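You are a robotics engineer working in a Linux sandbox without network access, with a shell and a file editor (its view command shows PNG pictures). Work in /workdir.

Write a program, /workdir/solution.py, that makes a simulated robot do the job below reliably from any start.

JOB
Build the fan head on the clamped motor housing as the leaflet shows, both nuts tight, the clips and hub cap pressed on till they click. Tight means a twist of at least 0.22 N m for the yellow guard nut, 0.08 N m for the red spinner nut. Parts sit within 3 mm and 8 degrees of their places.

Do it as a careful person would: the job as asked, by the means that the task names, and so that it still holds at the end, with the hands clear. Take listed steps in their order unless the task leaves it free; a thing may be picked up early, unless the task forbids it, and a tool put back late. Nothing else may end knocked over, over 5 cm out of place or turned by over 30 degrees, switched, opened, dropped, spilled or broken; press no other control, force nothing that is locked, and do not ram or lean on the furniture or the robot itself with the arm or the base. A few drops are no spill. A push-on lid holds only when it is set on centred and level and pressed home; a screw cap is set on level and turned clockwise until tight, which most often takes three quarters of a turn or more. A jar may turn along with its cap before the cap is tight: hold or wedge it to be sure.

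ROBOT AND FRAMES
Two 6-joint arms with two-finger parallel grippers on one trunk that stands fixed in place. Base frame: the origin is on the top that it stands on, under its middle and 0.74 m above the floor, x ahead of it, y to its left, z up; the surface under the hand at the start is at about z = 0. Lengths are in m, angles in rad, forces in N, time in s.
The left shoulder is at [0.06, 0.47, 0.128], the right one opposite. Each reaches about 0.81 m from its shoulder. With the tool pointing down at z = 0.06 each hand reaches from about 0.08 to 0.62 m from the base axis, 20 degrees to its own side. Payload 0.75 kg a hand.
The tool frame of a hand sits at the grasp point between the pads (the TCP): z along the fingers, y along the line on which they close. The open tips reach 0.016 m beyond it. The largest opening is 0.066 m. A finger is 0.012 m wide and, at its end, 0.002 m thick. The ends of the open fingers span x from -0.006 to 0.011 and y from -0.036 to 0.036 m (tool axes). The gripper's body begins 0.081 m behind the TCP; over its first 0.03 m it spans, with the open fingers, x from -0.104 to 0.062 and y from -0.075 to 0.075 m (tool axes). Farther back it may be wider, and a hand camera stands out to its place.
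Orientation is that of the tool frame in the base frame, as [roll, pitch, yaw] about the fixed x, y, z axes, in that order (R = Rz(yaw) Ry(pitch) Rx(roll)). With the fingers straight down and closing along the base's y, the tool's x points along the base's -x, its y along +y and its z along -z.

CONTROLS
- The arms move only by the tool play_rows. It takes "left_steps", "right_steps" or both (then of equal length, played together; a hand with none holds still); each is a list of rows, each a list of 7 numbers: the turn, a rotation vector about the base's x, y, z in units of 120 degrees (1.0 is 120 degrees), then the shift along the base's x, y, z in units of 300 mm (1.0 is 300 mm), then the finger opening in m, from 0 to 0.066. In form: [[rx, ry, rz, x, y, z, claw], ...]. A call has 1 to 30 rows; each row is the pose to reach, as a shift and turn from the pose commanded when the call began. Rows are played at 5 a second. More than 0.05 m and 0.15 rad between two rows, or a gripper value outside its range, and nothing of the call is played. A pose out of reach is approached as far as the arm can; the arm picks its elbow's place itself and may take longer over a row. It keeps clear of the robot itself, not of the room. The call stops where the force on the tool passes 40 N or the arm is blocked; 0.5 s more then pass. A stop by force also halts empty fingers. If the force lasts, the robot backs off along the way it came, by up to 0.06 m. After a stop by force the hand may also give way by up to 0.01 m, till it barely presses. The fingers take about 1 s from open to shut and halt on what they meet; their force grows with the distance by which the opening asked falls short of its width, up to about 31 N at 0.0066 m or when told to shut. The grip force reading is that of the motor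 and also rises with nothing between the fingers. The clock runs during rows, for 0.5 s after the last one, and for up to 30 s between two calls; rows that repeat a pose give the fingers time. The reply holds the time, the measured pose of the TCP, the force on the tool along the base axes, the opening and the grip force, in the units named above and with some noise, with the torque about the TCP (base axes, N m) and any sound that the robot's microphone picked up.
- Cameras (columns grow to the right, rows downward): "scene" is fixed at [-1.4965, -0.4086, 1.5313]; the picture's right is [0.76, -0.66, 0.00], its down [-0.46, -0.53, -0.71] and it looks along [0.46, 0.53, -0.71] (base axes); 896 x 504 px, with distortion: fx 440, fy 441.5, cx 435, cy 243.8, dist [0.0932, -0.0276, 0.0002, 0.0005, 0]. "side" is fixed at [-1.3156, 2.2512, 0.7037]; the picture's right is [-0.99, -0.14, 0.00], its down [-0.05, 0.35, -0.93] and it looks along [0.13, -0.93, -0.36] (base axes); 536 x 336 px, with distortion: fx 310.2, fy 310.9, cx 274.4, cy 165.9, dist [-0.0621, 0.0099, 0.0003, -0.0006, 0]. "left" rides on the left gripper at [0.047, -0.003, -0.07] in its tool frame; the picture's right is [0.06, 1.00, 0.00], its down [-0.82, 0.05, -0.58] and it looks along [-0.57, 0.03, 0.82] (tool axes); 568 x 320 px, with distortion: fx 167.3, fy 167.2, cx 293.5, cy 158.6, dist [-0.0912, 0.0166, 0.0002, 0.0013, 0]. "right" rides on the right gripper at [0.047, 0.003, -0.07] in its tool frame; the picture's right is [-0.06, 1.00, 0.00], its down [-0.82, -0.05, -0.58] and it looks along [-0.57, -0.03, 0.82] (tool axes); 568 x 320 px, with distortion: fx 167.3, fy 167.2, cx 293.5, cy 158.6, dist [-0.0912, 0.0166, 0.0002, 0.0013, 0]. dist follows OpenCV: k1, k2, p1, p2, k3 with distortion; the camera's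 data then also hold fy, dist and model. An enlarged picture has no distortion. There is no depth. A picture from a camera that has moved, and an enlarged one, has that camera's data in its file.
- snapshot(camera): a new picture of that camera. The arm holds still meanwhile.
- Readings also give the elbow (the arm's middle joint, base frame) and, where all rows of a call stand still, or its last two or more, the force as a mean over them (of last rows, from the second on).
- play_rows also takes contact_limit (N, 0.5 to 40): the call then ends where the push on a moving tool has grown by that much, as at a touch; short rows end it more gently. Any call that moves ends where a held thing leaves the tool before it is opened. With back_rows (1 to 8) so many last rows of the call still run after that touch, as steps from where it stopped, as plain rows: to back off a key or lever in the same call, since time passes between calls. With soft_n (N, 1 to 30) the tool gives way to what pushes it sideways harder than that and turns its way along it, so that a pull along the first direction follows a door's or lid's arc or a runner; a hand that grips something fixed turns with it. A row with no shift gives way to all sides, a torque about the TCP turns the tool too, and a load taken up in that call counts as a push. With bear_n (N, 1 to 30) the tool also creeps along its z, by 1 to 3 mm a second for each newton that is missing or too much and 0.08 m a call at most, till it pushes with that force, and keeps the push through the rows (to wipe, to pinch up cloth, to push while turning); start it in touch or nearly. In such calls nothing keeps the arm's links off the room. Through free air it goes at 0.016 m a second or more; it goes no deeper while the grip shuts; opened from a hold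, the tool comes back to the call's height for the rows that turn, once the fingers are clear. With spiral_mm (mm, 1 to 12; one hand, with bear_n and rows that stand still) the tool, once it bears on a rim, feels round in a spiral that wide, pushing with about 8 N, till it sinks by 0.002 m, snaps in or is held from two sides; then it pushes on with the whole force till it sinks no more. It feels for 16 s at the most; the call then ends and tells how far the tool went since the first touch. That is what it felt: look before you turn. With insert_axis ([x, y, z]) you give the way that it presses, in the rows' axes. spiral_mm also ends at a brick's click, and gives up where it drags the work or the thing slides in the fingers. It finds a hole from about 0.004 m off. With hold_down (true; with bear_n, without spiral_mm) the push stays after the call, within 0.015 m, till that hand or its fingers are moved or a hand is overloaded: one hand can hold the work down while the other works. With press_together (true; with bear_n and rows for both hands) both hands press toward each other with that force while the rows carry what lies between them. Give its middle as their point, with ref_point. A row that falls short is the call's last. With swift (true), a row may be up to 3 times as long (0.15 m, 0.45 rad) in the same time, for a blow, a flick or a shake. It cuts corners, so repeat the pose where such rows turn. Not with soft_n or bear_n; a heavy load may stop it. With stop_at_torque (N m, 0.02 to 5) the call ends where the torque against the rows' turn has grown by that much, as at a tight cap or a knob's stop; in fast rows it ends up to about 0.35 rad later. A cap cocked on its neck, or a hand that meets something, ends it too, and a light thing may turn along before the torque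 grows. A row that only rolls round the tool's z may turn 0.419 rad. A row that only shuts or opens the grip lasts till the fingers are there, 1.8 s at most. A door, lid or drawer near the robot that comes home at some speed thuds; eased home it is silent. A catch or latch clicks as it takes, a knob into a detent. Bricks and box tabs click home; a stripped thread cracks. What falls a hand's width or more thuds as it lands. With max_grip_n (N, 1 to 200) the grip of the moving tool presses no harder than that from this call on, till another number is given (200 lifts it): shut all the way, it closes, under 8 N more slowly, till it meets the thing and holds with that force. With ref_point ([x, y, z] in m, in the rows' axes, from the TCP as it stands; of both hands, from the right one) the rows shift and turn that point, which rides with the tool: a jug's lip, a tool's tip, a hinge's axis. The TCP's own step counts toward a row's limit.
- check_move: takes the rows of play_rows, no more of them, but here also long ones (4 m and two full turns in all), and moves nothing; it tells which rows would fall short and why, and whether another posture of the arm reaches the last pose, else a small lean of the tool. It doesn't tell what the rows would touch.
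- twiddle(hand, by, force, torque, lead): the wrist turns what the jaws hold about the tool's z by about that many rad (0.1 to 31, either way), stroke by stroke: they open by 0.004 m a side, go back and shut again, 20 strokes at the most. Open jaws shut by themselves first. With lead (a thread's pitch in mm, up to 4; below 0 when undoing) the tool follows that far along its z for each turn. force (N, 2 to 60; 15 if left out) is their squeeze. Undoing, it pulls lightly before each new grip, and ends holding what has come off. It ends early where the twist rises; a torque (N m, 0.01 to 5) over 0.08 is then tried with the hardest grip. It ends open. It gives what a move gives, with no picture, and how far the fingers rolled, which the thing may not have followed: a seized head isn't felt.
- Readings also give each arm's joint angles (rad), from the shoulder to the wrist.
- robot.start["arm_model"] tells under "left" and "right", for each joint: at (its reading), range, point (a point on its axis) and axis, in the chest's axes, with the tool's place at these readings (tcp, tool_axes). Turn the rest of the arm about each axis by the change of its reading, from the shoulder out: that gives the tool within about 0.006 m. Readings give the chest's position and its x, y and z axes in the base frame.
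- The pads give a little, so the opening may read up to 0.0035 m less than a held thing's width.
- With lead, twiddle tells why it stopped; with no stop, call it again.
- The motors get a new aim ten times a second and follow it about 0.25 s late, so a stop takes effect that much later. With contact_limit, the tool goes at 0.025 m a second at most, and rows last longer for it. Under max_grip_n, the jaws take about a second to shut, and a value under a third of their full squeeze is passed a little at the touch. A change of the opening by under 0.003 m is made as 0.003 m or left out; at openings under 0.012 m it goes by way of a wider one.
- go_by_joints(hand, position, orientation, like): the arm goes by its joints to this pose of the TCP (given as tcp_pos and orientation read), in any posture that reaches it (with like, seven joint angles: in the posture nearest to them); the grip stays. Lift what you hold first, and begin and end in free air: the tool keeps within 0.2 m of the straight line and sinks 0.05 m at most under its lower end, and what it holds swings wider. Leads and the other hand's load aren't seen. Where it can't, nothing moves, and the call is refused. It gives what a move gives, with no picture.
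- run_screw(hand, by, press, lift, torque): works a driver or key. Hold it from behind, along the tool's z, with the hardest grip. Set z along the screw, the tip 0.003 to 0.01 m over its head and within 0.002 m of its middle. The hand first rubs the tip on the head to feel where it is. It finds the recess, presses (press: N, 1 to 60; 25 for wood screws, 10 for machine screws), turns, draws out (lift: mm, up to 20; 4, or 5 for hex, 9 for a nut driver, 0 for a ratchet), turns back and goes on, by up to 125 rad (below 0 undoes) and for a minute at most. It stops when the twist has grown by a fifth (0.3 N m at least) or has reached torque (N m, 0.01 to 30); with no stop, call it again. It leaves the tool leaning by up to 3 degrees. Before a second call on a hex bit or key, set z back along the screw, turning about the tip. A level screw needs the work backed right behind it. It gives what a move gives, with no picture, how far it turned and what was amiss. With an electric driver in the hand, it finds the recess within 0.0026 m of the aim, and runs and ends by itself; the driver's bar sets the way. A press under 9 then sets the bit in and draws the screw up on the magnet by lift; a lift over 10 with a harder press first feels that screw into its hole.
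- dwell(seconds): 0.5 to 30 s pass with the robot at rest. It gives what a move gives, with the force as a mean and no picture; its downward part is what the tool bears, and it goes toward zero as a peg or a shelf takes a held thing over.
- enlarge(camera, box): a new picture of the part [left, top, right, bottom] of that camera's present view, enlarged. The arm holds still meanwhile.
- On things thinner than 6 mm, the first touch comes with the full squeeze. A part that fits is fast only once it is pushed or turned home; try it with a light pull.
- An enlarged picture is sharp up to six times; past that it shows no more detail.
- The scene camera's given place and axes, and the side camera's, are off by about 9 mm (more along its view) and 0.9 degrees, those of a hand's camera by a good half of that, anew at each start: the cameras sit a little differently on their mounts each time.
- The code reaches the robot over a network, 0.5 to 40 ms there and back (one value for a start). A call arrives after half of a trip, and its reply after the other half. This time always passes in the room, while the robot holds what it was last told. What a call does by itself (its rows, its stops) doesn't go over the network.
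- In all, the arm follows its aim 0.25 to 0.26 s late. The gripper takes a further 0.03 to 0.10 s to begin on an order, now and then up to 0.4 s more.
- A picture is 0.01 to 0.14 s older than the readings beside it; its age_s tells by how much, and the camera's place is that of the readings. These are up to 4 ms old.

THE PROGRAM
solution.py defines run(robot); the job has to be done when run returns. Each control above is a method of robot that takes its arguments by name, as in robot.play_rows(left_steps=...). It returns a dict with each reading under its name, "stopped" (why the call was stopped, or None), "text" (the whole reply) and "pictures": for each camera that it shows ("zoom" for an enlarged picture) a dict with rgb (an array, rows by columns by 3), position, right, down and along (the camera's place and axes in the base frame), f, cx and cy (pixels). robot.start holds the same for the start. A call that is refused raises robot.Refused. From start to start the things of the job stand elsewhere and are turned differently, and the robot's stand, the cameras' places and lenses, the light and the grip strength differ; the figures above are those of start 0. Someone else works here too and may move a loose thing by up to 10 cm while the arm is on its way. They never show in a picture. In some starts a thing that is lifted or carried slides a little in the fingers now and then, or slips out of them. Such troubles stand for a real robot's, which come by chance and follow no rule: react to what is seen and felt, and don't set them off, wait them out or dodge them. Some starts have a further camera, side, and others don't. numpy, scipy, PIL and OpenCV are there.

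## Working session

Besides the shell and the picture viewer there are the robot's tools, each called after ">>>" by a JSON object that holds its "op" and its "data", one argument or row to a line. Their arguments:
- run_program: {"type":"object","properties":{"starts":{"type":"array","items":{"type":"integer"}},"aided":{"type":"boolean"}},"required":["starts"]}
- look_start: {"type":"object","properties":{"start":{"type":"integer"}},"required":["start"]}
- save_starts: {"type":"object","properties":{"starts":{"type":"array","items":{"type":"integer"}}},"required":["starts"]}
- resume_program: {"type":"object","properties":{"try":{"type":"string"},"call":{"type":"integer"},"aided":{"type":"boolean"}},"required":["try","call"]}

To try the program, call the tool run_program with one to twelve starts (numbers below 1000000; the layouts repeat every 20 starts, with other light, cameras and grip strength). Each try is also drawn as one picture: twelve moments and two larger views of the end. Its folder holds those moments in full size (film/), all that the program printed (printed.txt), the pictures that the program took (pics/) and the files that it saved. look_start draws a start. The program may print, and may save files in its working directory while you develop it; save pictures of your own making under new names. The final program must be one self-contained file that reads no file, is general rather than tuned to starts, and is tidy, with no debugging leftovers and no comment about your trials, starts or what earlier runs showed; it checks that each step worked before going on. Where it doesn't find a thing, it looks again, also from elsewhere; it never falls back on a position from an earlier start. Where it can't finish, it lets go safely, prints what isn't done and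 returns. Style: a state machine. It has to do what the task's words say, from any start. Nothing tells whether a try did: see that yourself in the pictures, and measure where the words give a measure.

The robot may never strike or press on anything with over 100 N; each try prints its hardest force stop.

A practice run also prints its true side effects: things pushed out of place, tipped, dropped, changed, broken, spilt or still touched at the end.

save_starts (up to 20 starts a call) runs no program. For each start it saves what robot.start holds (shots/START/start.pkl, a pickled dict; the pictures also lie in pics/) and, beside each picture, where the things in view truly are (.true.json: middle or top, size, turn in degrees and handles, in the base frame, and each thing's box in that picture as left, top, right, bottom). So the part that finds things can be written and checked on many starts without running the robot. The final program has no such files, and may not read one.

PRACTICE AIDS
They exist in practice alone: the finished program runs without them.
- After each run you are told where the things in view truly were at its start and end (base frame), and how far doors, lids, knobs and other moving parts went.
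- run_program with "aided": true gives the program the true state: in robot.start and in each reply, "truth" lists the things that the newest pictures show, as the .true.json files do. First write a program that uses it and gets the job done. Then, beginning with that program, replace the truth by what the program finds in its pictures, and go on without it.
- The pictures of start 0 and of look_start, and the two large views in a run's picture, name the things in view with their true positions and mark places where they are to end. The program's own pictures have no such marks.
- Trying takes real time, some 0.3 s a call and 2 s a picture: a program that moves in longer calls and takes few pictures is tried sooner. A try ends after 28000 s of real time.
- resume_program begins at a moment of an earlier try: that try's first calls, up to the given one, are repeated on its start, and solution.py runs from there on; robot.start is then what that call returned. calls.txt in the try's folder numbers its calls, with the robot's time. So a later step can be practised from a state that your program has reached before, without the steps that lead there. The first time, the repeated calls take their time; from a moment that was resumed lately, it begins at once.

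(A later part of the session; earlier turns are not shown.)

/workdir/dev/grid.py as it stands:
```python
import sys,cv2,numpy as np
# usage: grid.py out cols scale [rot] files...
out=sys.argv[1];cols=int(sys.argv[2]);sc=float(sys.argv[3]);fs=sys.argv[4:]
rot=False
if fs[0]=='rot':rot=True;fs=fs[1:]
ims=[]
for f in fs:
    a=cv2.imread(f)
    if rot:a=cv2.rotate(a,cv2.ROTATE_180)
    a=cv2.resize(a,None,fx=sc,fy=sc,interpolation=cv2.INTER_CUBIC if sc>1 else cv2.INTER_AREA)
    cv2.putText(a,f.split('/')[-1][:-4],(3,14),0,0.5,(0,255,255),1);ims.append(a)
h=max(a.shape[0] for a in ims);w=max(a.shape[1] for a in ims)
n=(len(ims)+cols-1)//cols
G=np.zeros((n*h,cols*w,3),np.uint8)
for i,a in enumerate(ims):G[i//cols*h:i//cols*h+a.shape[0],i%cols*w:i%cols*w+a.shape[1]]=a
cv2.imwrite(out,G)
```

>>> {"op": "run_program", "data": {
  "starts": [4],
  "aided": true
}}

```text
start 4: the program ran to its end; ended at 71 s after 94 calls; force stops 0; side effects: none; picture: runs/007_start4/film.png
truly, at the start (base frame, m): fan motor middle [0.462, -0.025, 0.039], turned 42.0 degrees; grey rear guard middle [0.214, 0.227, 0.022], turned -33.0 degrees; teal rotor middle [0.541, 0.232, 0.01], turned 170.0 degrees; white front guard middle [0.218, -0.223, 0.026], turned -162.0 degrees; yellow guard nut middle [0.436, 0.392, 0.007], turned -71.0 degrees; red spinner nut middle [0.448, -0.292, 0.008], turned 6.0 degrees; teal hub cap middle [0.489, -0.399, 0.007], turned 29.0 degrees; blue guard clip middle [0.298, -0.055, 0.007], turned 24.0 degrees; blue guard clip middle [0.416, 0.08, 0.007], turned -32.0 degrees; blue guard clip middle [0.36, -0.385, 0.007], turned -150.0 degrees; leaflet middle [0.634, -0.09, 0.133], turned -90.0 degrees
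truly, at the end (base frame, m): fan motor middle [0.462, -0.025, 0.039], turned 42.0 degrees; grey rear guard middle [0.214, 0.227, 0.022], turned -33.0 degrees; teal rotor middle [0.541, 0.232, 0.01], turned 170.0 degrees; white front guard middle [0.218, -0.223, 0.026], turned -162.0 degrees; yellow guard nut middle [0.436, 0.392, 0.007], turned -71.0 degrees; red spinner nut middle [0.448, -0.292, 0.008], turned 6.0 degrees; teal hub cap middle [0.489, -0.399, 0.007], turned 29.0 degrees; blue guard clip middle [0.189, 0.045, 0.007], turned 2.0 degrees; blue guard clip middle [0.298, -0.055, 0.007], turned 24.0 degrees; blue guard clip middle [0.416, 0.08, 0.007], turned -32.0 degrees; blue guard clip middle [0.36, -0.385, 0.007], turned -150.0 degrees; leaflet middle [0.634, -0.09, 0.133], turned -90.0 degrees
skip mo 0
skip mo 4
skip ml 0
skip ml 1
skip ml 2
```

```bash
cd /workdir/runs/007_start4; ls *x?z.png | tr '\n' ' '; python3 ../../dev/grid.py ../../dev/a.png 3 1 rot r_f66w.png r_f66z.png r_f25z.png r_f00z.png l_f66z.png l_f12z.png r_mox[0145]z.png r_fgx[46]z.png
```

```text
r_fgx0z.png r_fgx1z.png r_fgx2z.png r_fgx3z.png r_fgx4z.png r_fgx5z.png r_fgx6z.png r_mox1z.png r_mox2z.png r_mox3z.png r_mox5z.png r_mox6z.png 
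```

View /workdir/dev/a.png

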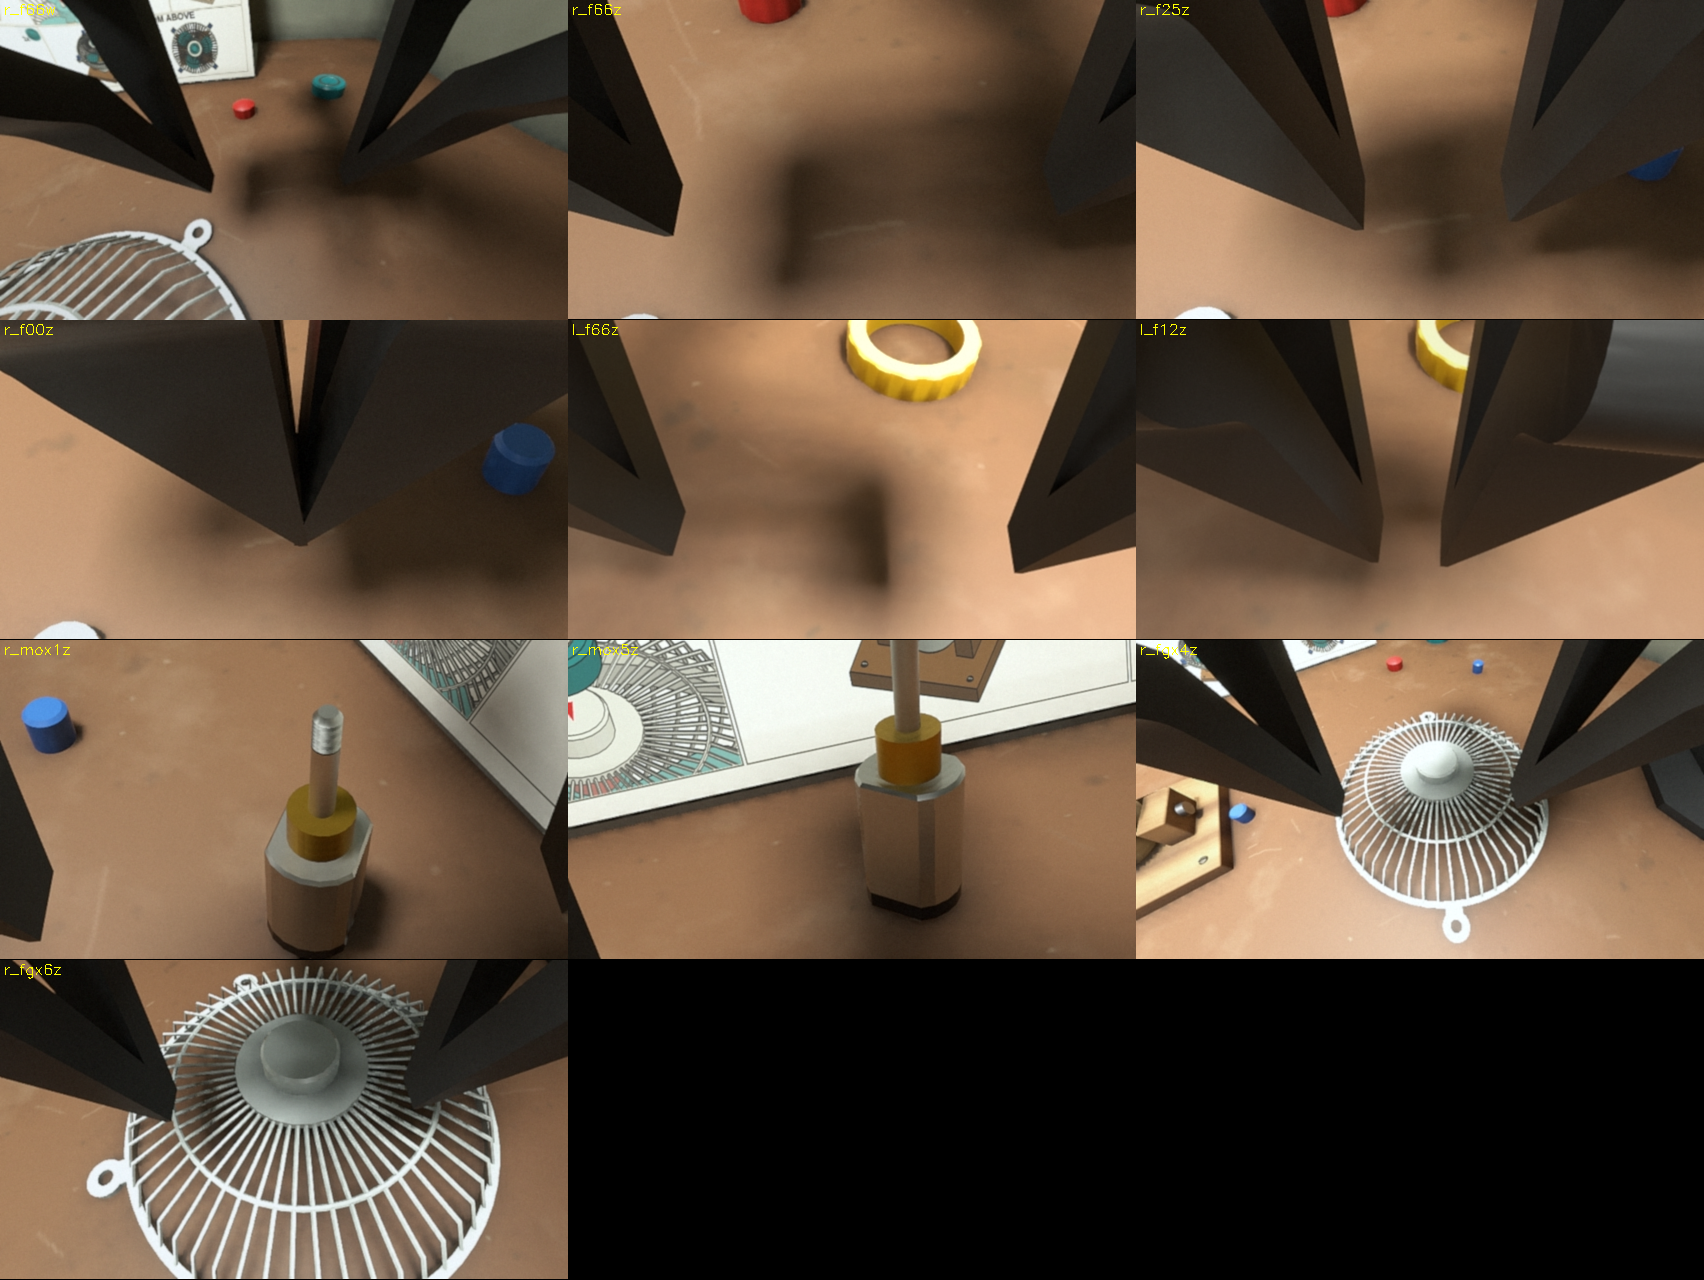

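```bash
cd /workdir; ls; ls src dev runs; wc -l src/*.py dev/*.py; cat src/a_base.py
```

```text
dev
pics
runs
shots
solution.py
src
start0
dev:
a.png
a2.py
a3.py
a4.py
b.png
ba.py
ba1.pkl
ba2.pkl
ba2.py
e1.py
e2.py
e3.py
e4.py
e5.py
g1.py
g2.py
g3.py
grid.py
kin.py
lay.py
lin.pkl
lin.py
lin2.py
m0.png
m1.png
m2.png
m3.png
mont.py
off.py
ortho.py
tcam.py
xlib.py

runs:
002_start4
003_start4
004_start4
005_start1
005_start4
006_start4
007_start4

src:
a_base.py
b_shapes.py
c_fit.py
  182 src/a_base.py
  201 src/b_shapes.py
  149 src/c_fit.py
   11 dev/a2.py
   52 dev/a3.py
   36 dev/a4.py
  118 dev/ba.py
   26 dev/ba2.py
   13 dev/e1.py
   25 dev/e2.py
   23 dev/e3.py
   26 dev/e4.py
   23 dev/e5.py
    9 dev/g1.py
   14 dev/g2.py
   18 dev/g3.py
   16 dev/grid.py
   25 dev/kin.py
    9 dev/lay.py
   42 dev/lin.py
   11 dev/lin2.py
   10 dev/mont.py
   37 dev/off.py
   17 dev/ortho.py
   31 dev/tcam.py
   52 dev/xlib.py
 1176 total
import math

import cv2
import numpy as np

UP = np.array([0.0, 0.0, 1.0])
JOINTS = [0, 1, 3, 4, 5, 6]
EDGE_NOISE = 0.8    # px


# ---------------------------------------------------------------- poses

def turn(vector):
    return cv2.Rodrigues(np.asarray(vector, float))[0]


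def turn_vector(matrix):
    return cv2.Rodrigues(np.ascontiguousarray(matrix))[0].ravel()


def pose(position=(0, 0, 0), rotation=None):
    result = np.eye(4)
    result[:3, 3] = position
    if rotation is not None:
        result[:3, :3] = rotation
    return result


def level_pose(x, y, z, yaw=0.0):
    return pose((x, y, z), turn(UP * yaw))


def inverse(frame):
    back = frame[:3, :3].T
    return pose(-back @ frame[:3, 3], back)


def apply(frame, points):
    return np.asarray(points, float) @ frame[:3, :3].T + frame[:3, 3]


def nudged(frame, step):
    """The frame after a step (shift, turn) given in its own axes."""
    return frame @ pose(step[:3], turn(step[3:]))


def step_between(first, second):
    relative = inverse(first) @ second
    return np.r_[relative[:3, 3], turn_vector(relative[:3, :3])]


def cross_matrix(v):
    return np.array([[0, -v[2], v[1]], [v[2], 0, -v[0]], [-v[1], v[0], 0]])


def carry_step(frame):
    """Matrix that restates a small step, given in a frame's own axes, in its parent's axes."""
    result = np.zeros((6, 6))
    result[:3, :3] = result[3:, 3:] = frame[:3, :3]
    result[:3, 3:] = cross_matrix(frame[:3, 3]) @ frame[:3, :3]
    return result


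def yaw_of(frame):
    return math.atan2(frame[1, 0], frame[0, 0])


def wrap(angle, period=2 * math.pi):
    return (angle + period / 2) % period - period / 2


def heading(angle):
    return np.array([math.cos(angle), math.sin(angle), 0.0])


def length(vector):
    return float(np.linalg.norm(vector))


def pointing_down(yaw):
    """Tool axes with the fingers straight down and the camera looking towards `yaw`."""
    return turn(UP * yaw) @ np.diag([-1.0, 1.0, -1.0])


def camera_pose(picture):
    axes = np.array([picture['right'], picture['down'], picture['along']]).T
    return pose(picture['position'], turn(turn_vector(axes)))


def tool_reading(reply, side):
    roll, pitch, yaw = reply[side + '_orientation']
    axes = turn([0, 0, yaw]) @ turn([0, pitch, 0]) @ turn([roll, 0, 0])
    return pose(reply[side + '_tcp_pos'], axes)


class Chain:
    """Kinematics of one arm."""

    def __init__(self, start, side):
        model = start['arm_model'][side]
        chest = np.array(start['chest position'])
        self.at = np.array(model['at'])[JOINTS]
        self.limits = np.array(model['range'])[JOINTS]
        self.points = np.array(model['point'])[JOINTS] + chest
        axes = np.array(model['axis'])[JOINTS]
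        self.axes = axes / np.linalg.norm(axes, axis=1)[:, None]
        self.tool = pose(np.array(model['tcp']) + chest, turn(turn_vector(np.array(model['tool_axes']).T)))
        self.shoulder = self.points[1]

    def forward(self, angles):
        """Tool pose, its Jacobian (base axes, about the TCP) and the joints' places."""
        rotation, shift = np.eye(3), np.zeros(3)
        axes, points = np.empty((6, 3)), np.empty((6, 3))
        for i in range(6):
            axes[i] = rotation @ self.axes[i]
            points[i] = rotation @ self.points[i] + shift
            rotation = rotation @ turn(self.axes[i] * (angles[i] - self.at[i]))
            shift = points[i] - rotation @ self.points[i]
        tool = pose(shift, rotation) @ self.tool
        arms = tool[:3, 3] - points
        sweeps = axes[:, [1, 2, 0]] * arms[:, [2, 0, 1]] - axes[:, [2, 0, 1]] * arms[:, [1, 2, 0]]
        return tool, np.vstack([sweeps.T, axes.T]), points

    def solve(self, tool, angles):
        """Joint angles near `angles` that give the tool pose, or None."""
        angles = np.array(angles, float)
        for _ in range(40):
            now, jacobian, _ = self.forward(angles)
            miss = np.r_[tool[:3, 3] - now[:3, 3], turn_vector(tool[:3, :3] @ now[:3, :3].T)]
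            if np.abs(miss).max() < 2e-5:
                return angles
            step = np.linalg.solve(jacobian.T @ jacobian + 1e-6 * np.eye(6), jacobian.T @ miss)
            angles += step * min(1.0, 0.4 / np.abs(step).max())
        return None


class View:
    """One picture of a hand camera, with the motor angles at which it was taken."""

    def __init__(self, picture, arm=None, angles=None):
        self.rgb = np.asarray(picture['rgb'], np.float32)
        self.height, self.width = self.rgb.shape[:2]
        self.focal = np.array([picture['f'], picture.get('fy', picture['f'])])
        self.centre = np.array([picture['cx'], picture['cy']])
        self.dist = picture.get('dist')
        self.arm, self.angles = arm, angles
        self.maps = {}

    def project(self, points):
        """Pixels of points given in the camera's axes."""
        flat = points[..., :2] / np.maximum(points[..., 2:], 1e-3)
        if self.dist is not None:
            k1, k2, p1, p2, _ = self.dist
            a, b = flat[..., 0], flat[..., 1]
            r2 = a * a + b * b
            gain = 1 + k1 * r2 + k2 * r2 * r2
            flat = np.stack([a * gain + 2 * p1 * a * b + p2 * (r2 + 2 * a * a),
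                             b * gain + p1 * (r2 + 2 * b * b) + 2 * p2 * a * b], -1)
        return flat * self.focal + self.centre

    def rays(self, pixels):
        """Directions, in the camera's axes, of the given pixels."""
        pixels = np.asarray(pixels, float)
        flat = (pixels - self.centre) / self.focal
        ones = np.ones(flat.shape[:-1] + (1,))
        for _ in range(0 if self.dist is None else 12):
            flat = flat + (pixels - self.project(np.concatenate([flat, ones], -1))) / self.focal
        return np.concatenate([flat, ones], -1)

    def inside(self, pixels, margin=0.0):
        u, v = pixels[..., 0], pixels[..., 1]
        return (u >= margin) & (v >= margin) & (u <= self.width - 1 - margin) & (v <= self.height - 1 - margin)

    def sample(self, pixels, image=None):
        pixels = np.clip(pixels, -1e4, 1e4).astype(np.float32)
        return cv2.remap(self.rgb if image is None else image, pixels[..., 0], pixels[..., 1],
                         cv2.INTER_LINEAR, borderMode=cv2.BORDER_REPLICATE)

    def smoothed(self, kind, blur=1.0):
        if kind not in self.maps:
            self.maps[kind] = colour_map(cv2.GaussianBlur(self.rgb, (0, 0), 0.7), kind).astype(np.float32)
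        return cv2.GaussianBlur(self.maps[kind], (0, 0), 0.6 * blur)
```

```bash
cd /workdir; cat src/b_shapes.py src/c_fit.py
```

```text
# ---------------------------------------------------------------- shapes
# Each shape draws, in its own frame (origin under its middle, z up), the edges that an eye sees of it.
# An edge's kind names what its inner side has more of than its outer side.

class Outline:
    def __init__(self, eye):
        self.eye = eye
        self.pieces = []

    def add(self, points, along, outward, kind, seen=True):
        size = points.shape
        self.pieces.append((points, np.broadcast_to(along, size), np.broadcast_to(outward, size),
                            np.full(size[0], kind, object), np.broadcast_to(seen, size[0])))

    def ring(self, radius, z, kind, half=None, at=(0.0, 0.0), count=40, hole=False, where=None):
        """A level circle; `half` keeps only its 'near' or its 'far' side."""
        angles = (np.arange(count) + 0.5) * 2 * math.pi / count
        radial = np.c_[np.cos(angles), np.sin(angles), np.zeros(count)]
        points = radial * radius + [at[0], at[1], z]
        sight = self.eye - points
        facing = np.sum(sight * radial, 1) / np.linalg.norm(sight, axis=1)
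        seen = {None: True, 'near': facing > 0.08, 'far': facing < -0.01}[half]
        if where is not None:
            seen = seen & where(angles)
        self.add(points, np.cross(UP, radial), -radial if hole else radial, kind, seen)

    def line(self, first, second, outward, kind, count=8, seen=True):
        first, second = np.array(first, float), np.array(second, float)
        share = (np.arange(count)[:, None] + 0.5) / count
        self.add(first + share * (second - first), (second - first) / length(second - first), outward, kind, seen)

    def flanks(self, radius, low, high, kind, at=(0.0, 0.0), count=6):
        """The two side edges of an upright cylinder."""
        away = self.eye[:2] - at
        spread = math.acos(min(1.0, radius / max(length(away), 1e-6)))
        steep = length(away) - radius > 0.15 * abs(self.eye[2] - high)
        for side in (-1, 1):
            radial = heading(math.atan2(away[1], away[0]) + side * spread)
            foot = radial * radius + [at[0], at[1], 0]
            self.line(foot + UP * low, foot + UP * high, radial, kind, count, steep)

    def drum(self, radius, height, kind, bevel=0.0):
        """The silhouette of a standing cylinder with a bevelled top edge."""
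        self.ring(radius, height - bevel, kind, 'far')
        self.ring(radius, 0.0, kind, 'near')
        self.flanks(radius, 0.001, height - bevel - 0.001, kind)

    def arrays(self):
        return [np.concatenate(column) for column in zip(*self.pieces)]


class Shape:
    period = None   # turn about z after which it looks the same; None if it is round
    solids = ()     # upright cylinders (x, y, radius, low, high) that hide what lies behind them


class Housing(Shape):
    name = 'motor housing'
    period = math.pi
    board_x, board_y, board_z = 0.060, 0.070, 0.014
    radius, shoulder = 0.035, 0.072
    bore, neck, top = 0.0155, 0.018, 0.087
    size = 0.085
    solids = ((0, 0, 0.034, 0.045, 0.071), (0, 0, 0.032, 0.015, 0.045), (0, 0, 0.0185, 0.073, 0.086),
              (0.040, 0, 0.018, 0.032, 0.060), (-0.008, 0.043, 0.020, 0.015, 0.042), (0.008, 0.043, 0.020, 0.015, 0.042),
              (-0.008, -0.043, 0.020, 0.015, 0.042), (0.008, -0.043, 0.020, 0.015, 0.042))

    def draw(self, out):
        x, y, z = self.board_x, self.board_y, self.board_z
        for side in (-1, 1):
            out.line((side * x, -y, z), (side * x, y, z), (side, 0, 0), 'bright', 20)
            out.line((-x, side * y, z), (x, side * y, z), (0, side, 0), 'bright', 20)
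        out.ring(self.radius, self.shoulder, 'white', 'far', count=56, where=lambda a: np.cos(a) < 0.85)
        out.ring(self.radius, self.shoulder, 'white', 'near', count=40, where=lambda a: np.cos(a) < 0.85)
        out.ring(self.bore, self.top, 'white', hole=True, count=32)


class RearGuard(Shape):
    name = 'grey rear guard'
    period = math.pi / 2
    plate, plate_z, hole = 0.041, 0.002, 0.0205
    rim_in, rim_out, rim_z = 0.093, 0.097, 0.030
    tab_end, tab_half, tab_z = 0.117, 0.008, 0.030
    pin_ring, pin_radius, pin_top = 0.108, 0.003, 0.044
    size = 0.115

    def draw(self, out):
        def between_tabs(angles):
            return np.abs(wrap(angles - math.pi / 4, math.pi / 2)) > 0.14
        out.ring(self.rim_out, self.rim_z, 'white', 'far', count=96, where=between_tabs)
        out.ring(self.rim_out, self.rim_z, 'white', 'near', count=64, where=between_tabs)
        out.ring(self.rim_in, self.rim_z, 'white', count=64, hole=True)
        for quarter in range(4):
            normal, side = heading(quarter * math.pi / 2), heading((quarter + 1) * math.pi / 2)
            middle = normal * self.hole + UP * self.plate_z
            out.line(middle - side * 0.018, middle + side * 0.018, -normal, 'white', 8)
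            radial, across = heading((quarter + 0.5) * math.pi / 2), heading((quarter + 1.5) * math.pi / 2)
            root, end = radial * (self.rim_out + 0.003) + UP * self.tab_z, radial * self.tab_end + UP * self.tab_z
            out.line(end - across * 0.007, end + across * 0.007, radial, 'white', 4)
            for sign in (-1, 1):
                edge = sign * across * self.tab_half
                out.line(root + edge, end + edge - radial * 0.001, sign * across, 'white', 5)


class FrontGuard(Shape):
    name = 'white front guard'
    period = math.pi / 2
    rim_out, rim_z, rim_low = 0.097, 0.003, 0.0
    eye_ring, eye_out, eye_in, eye_z = 0.108, 0.009, 0.004, 0.003
    boss, boss_low, top = 0.017, 0.043, 0.051
    size = 0.115
    solids = ((0, 0, 0.085, 0.008, 0.022), (0, 0, 0.06, 0.022, 0.036), (0, 0, 0.0165, 0.042, 0.050))

    def draw(self, out):
        def between_eyes(angles):
            return np.abs(wrap(angles - math.pi / 4, math.pi / 2)) > 0.1
        out.ring(self.rim_out, self.rim_z, 'white', 'far', count=80, where=between_eyes)
        out.ring(self.rim_out, self.rim_low, 'white', 'near', count=80, where=between_eyes)
        out.ring(self.boss, self.top, 'white', 'near', count=32)
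        out.flanks(self.boss, self.boss_low + 0.002, self.top - 0.001, 'dark', count=3)
        for quarter in range(4):
            angle = (quarter + 0.5) * math.pi / 2
            at = heading(angle)[:2] * self.eye_ring
            out.ring(self.eye_out, self.eye_z, 'white', at=at, count=16, where=lambda a: np.cos(a - angle) > -0.6)
            out.ring(self.eye_in, self.eye_z, 'white', at=at, count=10, hole=True)


class Motor(Shape):
    name = 'fan motor'
    period = math.pi
    radius, flat, body_top, foot = 0.0138, 0.0108, 0.036, 0.004
    collar, collar_top = 0.007, 0.047
    shaft, top = 0.0028, 0.077
    size = 0.045
    solids = ((0, 0, 0.0065, 0.037, 0.046), (0, 0, 0.003, 0.047, 0.077))

    def draw(self, out):
        out.ring(self.collar, self.collar_top, 'brass', 'far', count=24)
        out.ring(self.collar, self.body_top, 'brass', 'near', count=24)
        out.flanks(self.collar, self.body_top + 0.001, self.collar_top - 0.001, 'brass', count=5)


class GuardNut(Shape):
    name = 'yellow guard nut'
    radius, bore, top, bevel, crown = 0.026, 0.0195, 0.013, 0.0008, 0.0255
    size = 0.028

    def draw(self, out):
        out.drum(self.radius, self.top, 'yellow', self.bevel)
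        out.ring(self.bore, self.top, 'yellow', 'near', hole=True, where=lambda a: self.sees_through(out.eye, a, 1))
        out.ring(self.bore, 0.0, 'yellow', 'far', hole=True, where=lambda a: self.sees_through(out.eye, a, 0))
        out.ring(self.bore, self.top, 'bright', 'far', hole=True)

    def sees_through(self, eye, angles, level):
        points = np.c_[np.cos(angles) * self.bore, np.sin(angles) * self.bore, np.full(len(angles), level * self.top)]
        sight = eye - points
        other = points + sight * (1 - 2 * level) * self.top / sight[:, 2:]
        return np.linalg.norm(other[:, :2], axis=1) < self.bore - 0.001


class Rotor(Shape):
    name = 'teal rotor'
    period = 2 * math.pi / 3
    hub, bore, top, bevel = 0.0155, 0.003, 0.020, 0.001
    size = 0.03

    def draw(self, out):
        out.ring(self.bore, self.top, 'bright', hole=True, count=24)
        out.ring(self.hub, self.top - self.bevel, 'bright', 'near', count=32)


class SpinnerNut(Shape):
    name = 'red spinner nut'
    radius, top, bevel = 0.012, 0.015, 0.003
    size = 0.016

    def draw(self, out):
        out.drum(self.radius, self.top, 'red', self.bevel)


class Clip(Shape):
    name = 'blue guard clip'
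    radius, top, bevel, crown = 0.007, 0.014, 0.001, 0.006
    size = 0.012

    def draw(self, out):
        out.drum(self.radius, self.top, 'blue', self.bevel)
        out.ring(self.radius, self.top - self.bevel, 'bright', 'near', count=24)


class HubCap(Shape):
    name = 'teal hub cap'
    radius, top, bevel = 0.021, 0.014, 0.002
    badge_in, badge_out, badge_z = 0.0105, 0.013, 0.0135
    size = 0.024

    def draw(self, out):
        out.drum(self.radius, self.top, 'teal', self.bevel)
        out.ring(self.badge_in, self.badge_z, 'teal', count=24)
        out.ring(self.badge_out, self.badge_z, 'teal', count=24, hole=True)

# ---------------------------------------------------------------- fitting shapes to pictures

def colour_map(rgb, kind):
    """Per pixel, how much there is of what an edge of this kind encloses."""
    if kind == 'white':
        return np.log(rgb[..., 2] + 25)
    if kind == 'bright':
        return np.log(rgb.sum(-1) / 3 + 20) * 1.5
    if kind == 'dark':
        return -np.log(rgb.max(-1) + 15)
    red, green, blue = np.moveaxis(rgb / (rgb.sum(-1, keepdims=True) + 15), -1, 0)
    amount, low, high = {
        'blue': lambda: (blue - np.maximum(red, green), -0.05, 0.16),
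        'teal': lambda: (np.minimum(green, blue) - red, -0.08, 0.12),
        'red': lambda: (red - green - 1.5 * np.abs(green - blue), 0.06, 0.34),
        'yellow': lambda: (np.minimum(red, green) - blue, 0.11, 0.26),
        'brass': lambda: (np.minimum(red, green) - blue, 0.10, 0.24)}[kind]()
    return np.clip((amount - low) / (high - low), 0, 1)


def hidden_by(solids, eye, points, margin=0.0):
    """Which points lie behind one of the upright cylinders; all in the cylinders' frame."""
    hidden = np.zeros(len(points), bool)
    sight = eye - points
    rise = np.where(np.abs(sight[:, 2]) < 1e-6, 1e-6, sight[:, 2])
    for x, y, radius, low, high in solids:
        ends = (np.array([[low - margin], [high + margin]]) - points[:, 2]) / rise
        first, last = np.maximum(ends.min(0), 0), np.minimum(ends.max(0), 1)
        offset = points[:, :2] - [x, y]
        nearest = -np.sum(offset * sight[:, :2], 1) / (np.sum(sight[:, :2] ** 2, 1) + 1e-12)
        gap = offset + np.clip(nearest, first, last)[:, None] * sight[:, :2]
        hidden |= (first < last) & (np.linalg.norm(gap, axis=1) < radius + margin)
    return hidden


class Edges:
    """The edge points of a shape that a view should show, with the shape at `frame` in the camera's axes."""

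    def __init__(self, view, shape, frame, hiders=()):
        eye = inverse(frame)[:3, 3]
        outline = Outline(eye)
        shape.draw(outline)
        points, along, outward, kinds, seen = outline.arrays()
        spots = apply(frame, points)
        seen = seen & ~hidden_by(shape.solids, eye, points) & (spots[:, 2] > 0.4 * np.abs(spots[:, :2]).max(1))
        for hider in hiders:
            seen &= ~hider(spots)
        self.index = np.flatnonzero(seen & view.inside(view.project(spots), 4))
        self.points, self.kinds = points[self.index], kinds[self.index]
        self.pixels = view.project(spots[self.index])
        tangent = view.project(apply(frame, self.points + along[self.index] * 1e-4)) - self.pixels
        normal = tangent[:, ::-1] * [1, -1] / (np.linalg.norm(tangent, axis=1)[:, None] + 1e-12)
        outer = view.project(apply(frame, self.points + outward[self.index] * 1e-4)) - self.pixels
        self.normals = normal * np.where(np.sum(normal * outer, 1) < 0, -1, 1)[:, None]
        self.motion = np.stack([view.project(apply(nudged(frame, step * 1e-4), self.points)) - self.pixels
                                for step in np.eye(6)], -1) / 1e-4
        self.slopes = np.einsum('ij,ijk->ik', self.normals, self.motion)

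    def __len__(self):
        return len(self.index)

    def agreement(self, view, steps, blur):
        """For each candidate step of the shape, how well the picture's edges lie under the outline."""
        total = np.zeros(len(steps))
        for kind in set(self.kinds):
            mine = self.kinds == kind
            image = view.smoothed(kind, blur)
            spots = self.pixels[mine] + np.einsum('ijk,lk->lij', self.motion[mine], steps)
            reach = self.normals[mine] * max(1.5, 1.2 * blur)
            drop = view.sample(spots - reach, image) - view.sample(spots + reach, image)
            total += (np.tanh(drop / 0.3) * view.inside(spots)).sum(1)
        return total / len(self)

    def locate(self, view, reach):
        """Offsets along the normals at which the picture has these edges, and which were found."""
        offsets = np.arange(-reach - 4, reach + 4.01, 0.5)
        across = self.normals[:, ::-1] * [1, -1]
        spots = self.pixels[:, None] + offsets[:, None] * self.normals[:, None]
        profiles = sum(view.sample(spots + shift * across[:, None]) for shift in (-1.5, -0.5, 0.5, 1.5)) / 4
        amounts = np.zeros(profiles.shape[:2])
        for kind in set(self.kinds):
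            amounts[self.kinds == kind] = colour_map(profiles[self.kinds == kind], kind)
        drops = amounts[:, 5:-11] - amounts[:, 11:-5]
        best = np.argmax(np.tanh(drops / 0.6) * np.exp(-0.35 * (offsets[8:-8] / reach) ** 2), 1)
        rows = np.arange(len(self))
        window = profiles[rows[:, None], best[:, None] + np.arange(17)]
        contrast = window[:, 3] - window[:, 13]
        levels = np.einsum('ijk,ik->ij', window, contrast)
        slope = (levels[:, :-2] - levels[:, 2:])[:, 3:12]
        weight = np.maximum(slope - 0.5 * slope.max(1, keepdims=True), 0) + 1e-9
        found = (drops[rows, best] > 0.1) & (best > 0) & (best < drops.shape[1] - 1)
        return offsets[8 + best] + weight @ np.arange(-2, 2.01, 0.5) / weight.sum(1), found


class Sighting:
    """A shape fitted to one view: its frame in the camera's axes, and what the edges tell about it."""

    def __init__(self, view, shape, guess, spread, hiders=()):
        self.view, self.shape, self.frame = view, shape, guess
        self.share, self.count, self.scatter = 0.0, 0, math.inf
        self.information, self.pull = np.zeros((6, 6)), np.zeros(6)
        self.search(spread, hiders)
        self.refine(guess, np.linalg.inv(spread + 1e-12 * np.eye(6)), hiders)

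    def search(self, spread, hiders):
        """Coarse to fine, along the few motions that shift the outline most."""
        for _ in range(6):
            edges = Edges(self.view, self.shape, self.frame, hiders)
            if len(edges) < 6:
                return
            root = np.linalg.cholesky(spread + 1e-14 * np.eye(6))
            _, sizes, modes = np.linalg.svd(edges.slopes @ root / math.sqrt(len(edges)), full_matrices=False)
            if sizes[0] < 0.8:
                return
            blur = 1.0
            while np.prod(2 * np.floor(3 * sizes / blur) + 1) > 4000:
                blur *= math.sqrt(2)
            ticks = [np.arange(-(3 * size // blur), 3 * size // blur + 1) * blur / max(size, 1e-9) for size in sizes]
            grid = np.stack(np.meshgrid(*ticks), -1).reshape(-1, 6)
            grid = grid[np.sum(grid ** 2, 1) <= 11]
            steps = grid @ modes @ root.T
            score = edges.agreement(self.view, steps, blur) - 0.004 * np.sum(grid ** 2, 1)
            self.frame = nudged(self.frame, steps[np.argmax(score)])
            if blur == 1.0:
                return
            left = root @ modes.T * np.minimum(1, 0.8 * blur / np.maximum(sizes, 1e-9))
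            spread = left @ left.T

    def refine(self, guess, stiffness, hiders):
        for reach, tolerance in ((5, 3.0), (3, 2.0), (3, 1.5), (2.5, 1.5)):
            edges = Edges(self.view, self.shape, self.frame, hiders)
            if len(edges) < 6:
                return
            offsets, found = edges.locate(self.view, reach)
            so_far, step = step_between(guess, self.frame), np.zeros(6)
            for _ in range(4):
                misses = offsets - edges.slopes @ step
                weights = found * np.maximum(1 - (misses / tolerance) ** 2, 0) ** 2
                weighted = edges.slopes.T * weights / EDGE_NOISE ** 2 * min(1.0, 60 / len(edges))
                information = weighted @ edges.slopes
                step = np.linalg.solve(information + stiffness, weighted @ offsets - stiffness @ so_far)
            self.frame = nudged(self.frame, step)
        misses = offsets - edges.slopes @ step
        good = found & (np.abs(misses) < 1.2)
        self.edges, self.offsets, self.good = edges, offsets, good
        self.count, self.share = int(good.sum()), float(good.mean())
        self.scatter = float(np.sqrt(np.mean(misses[good] ** 2))) if good.any() else math.inf
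        self.information, self.pull = information, weighted @ misses
```

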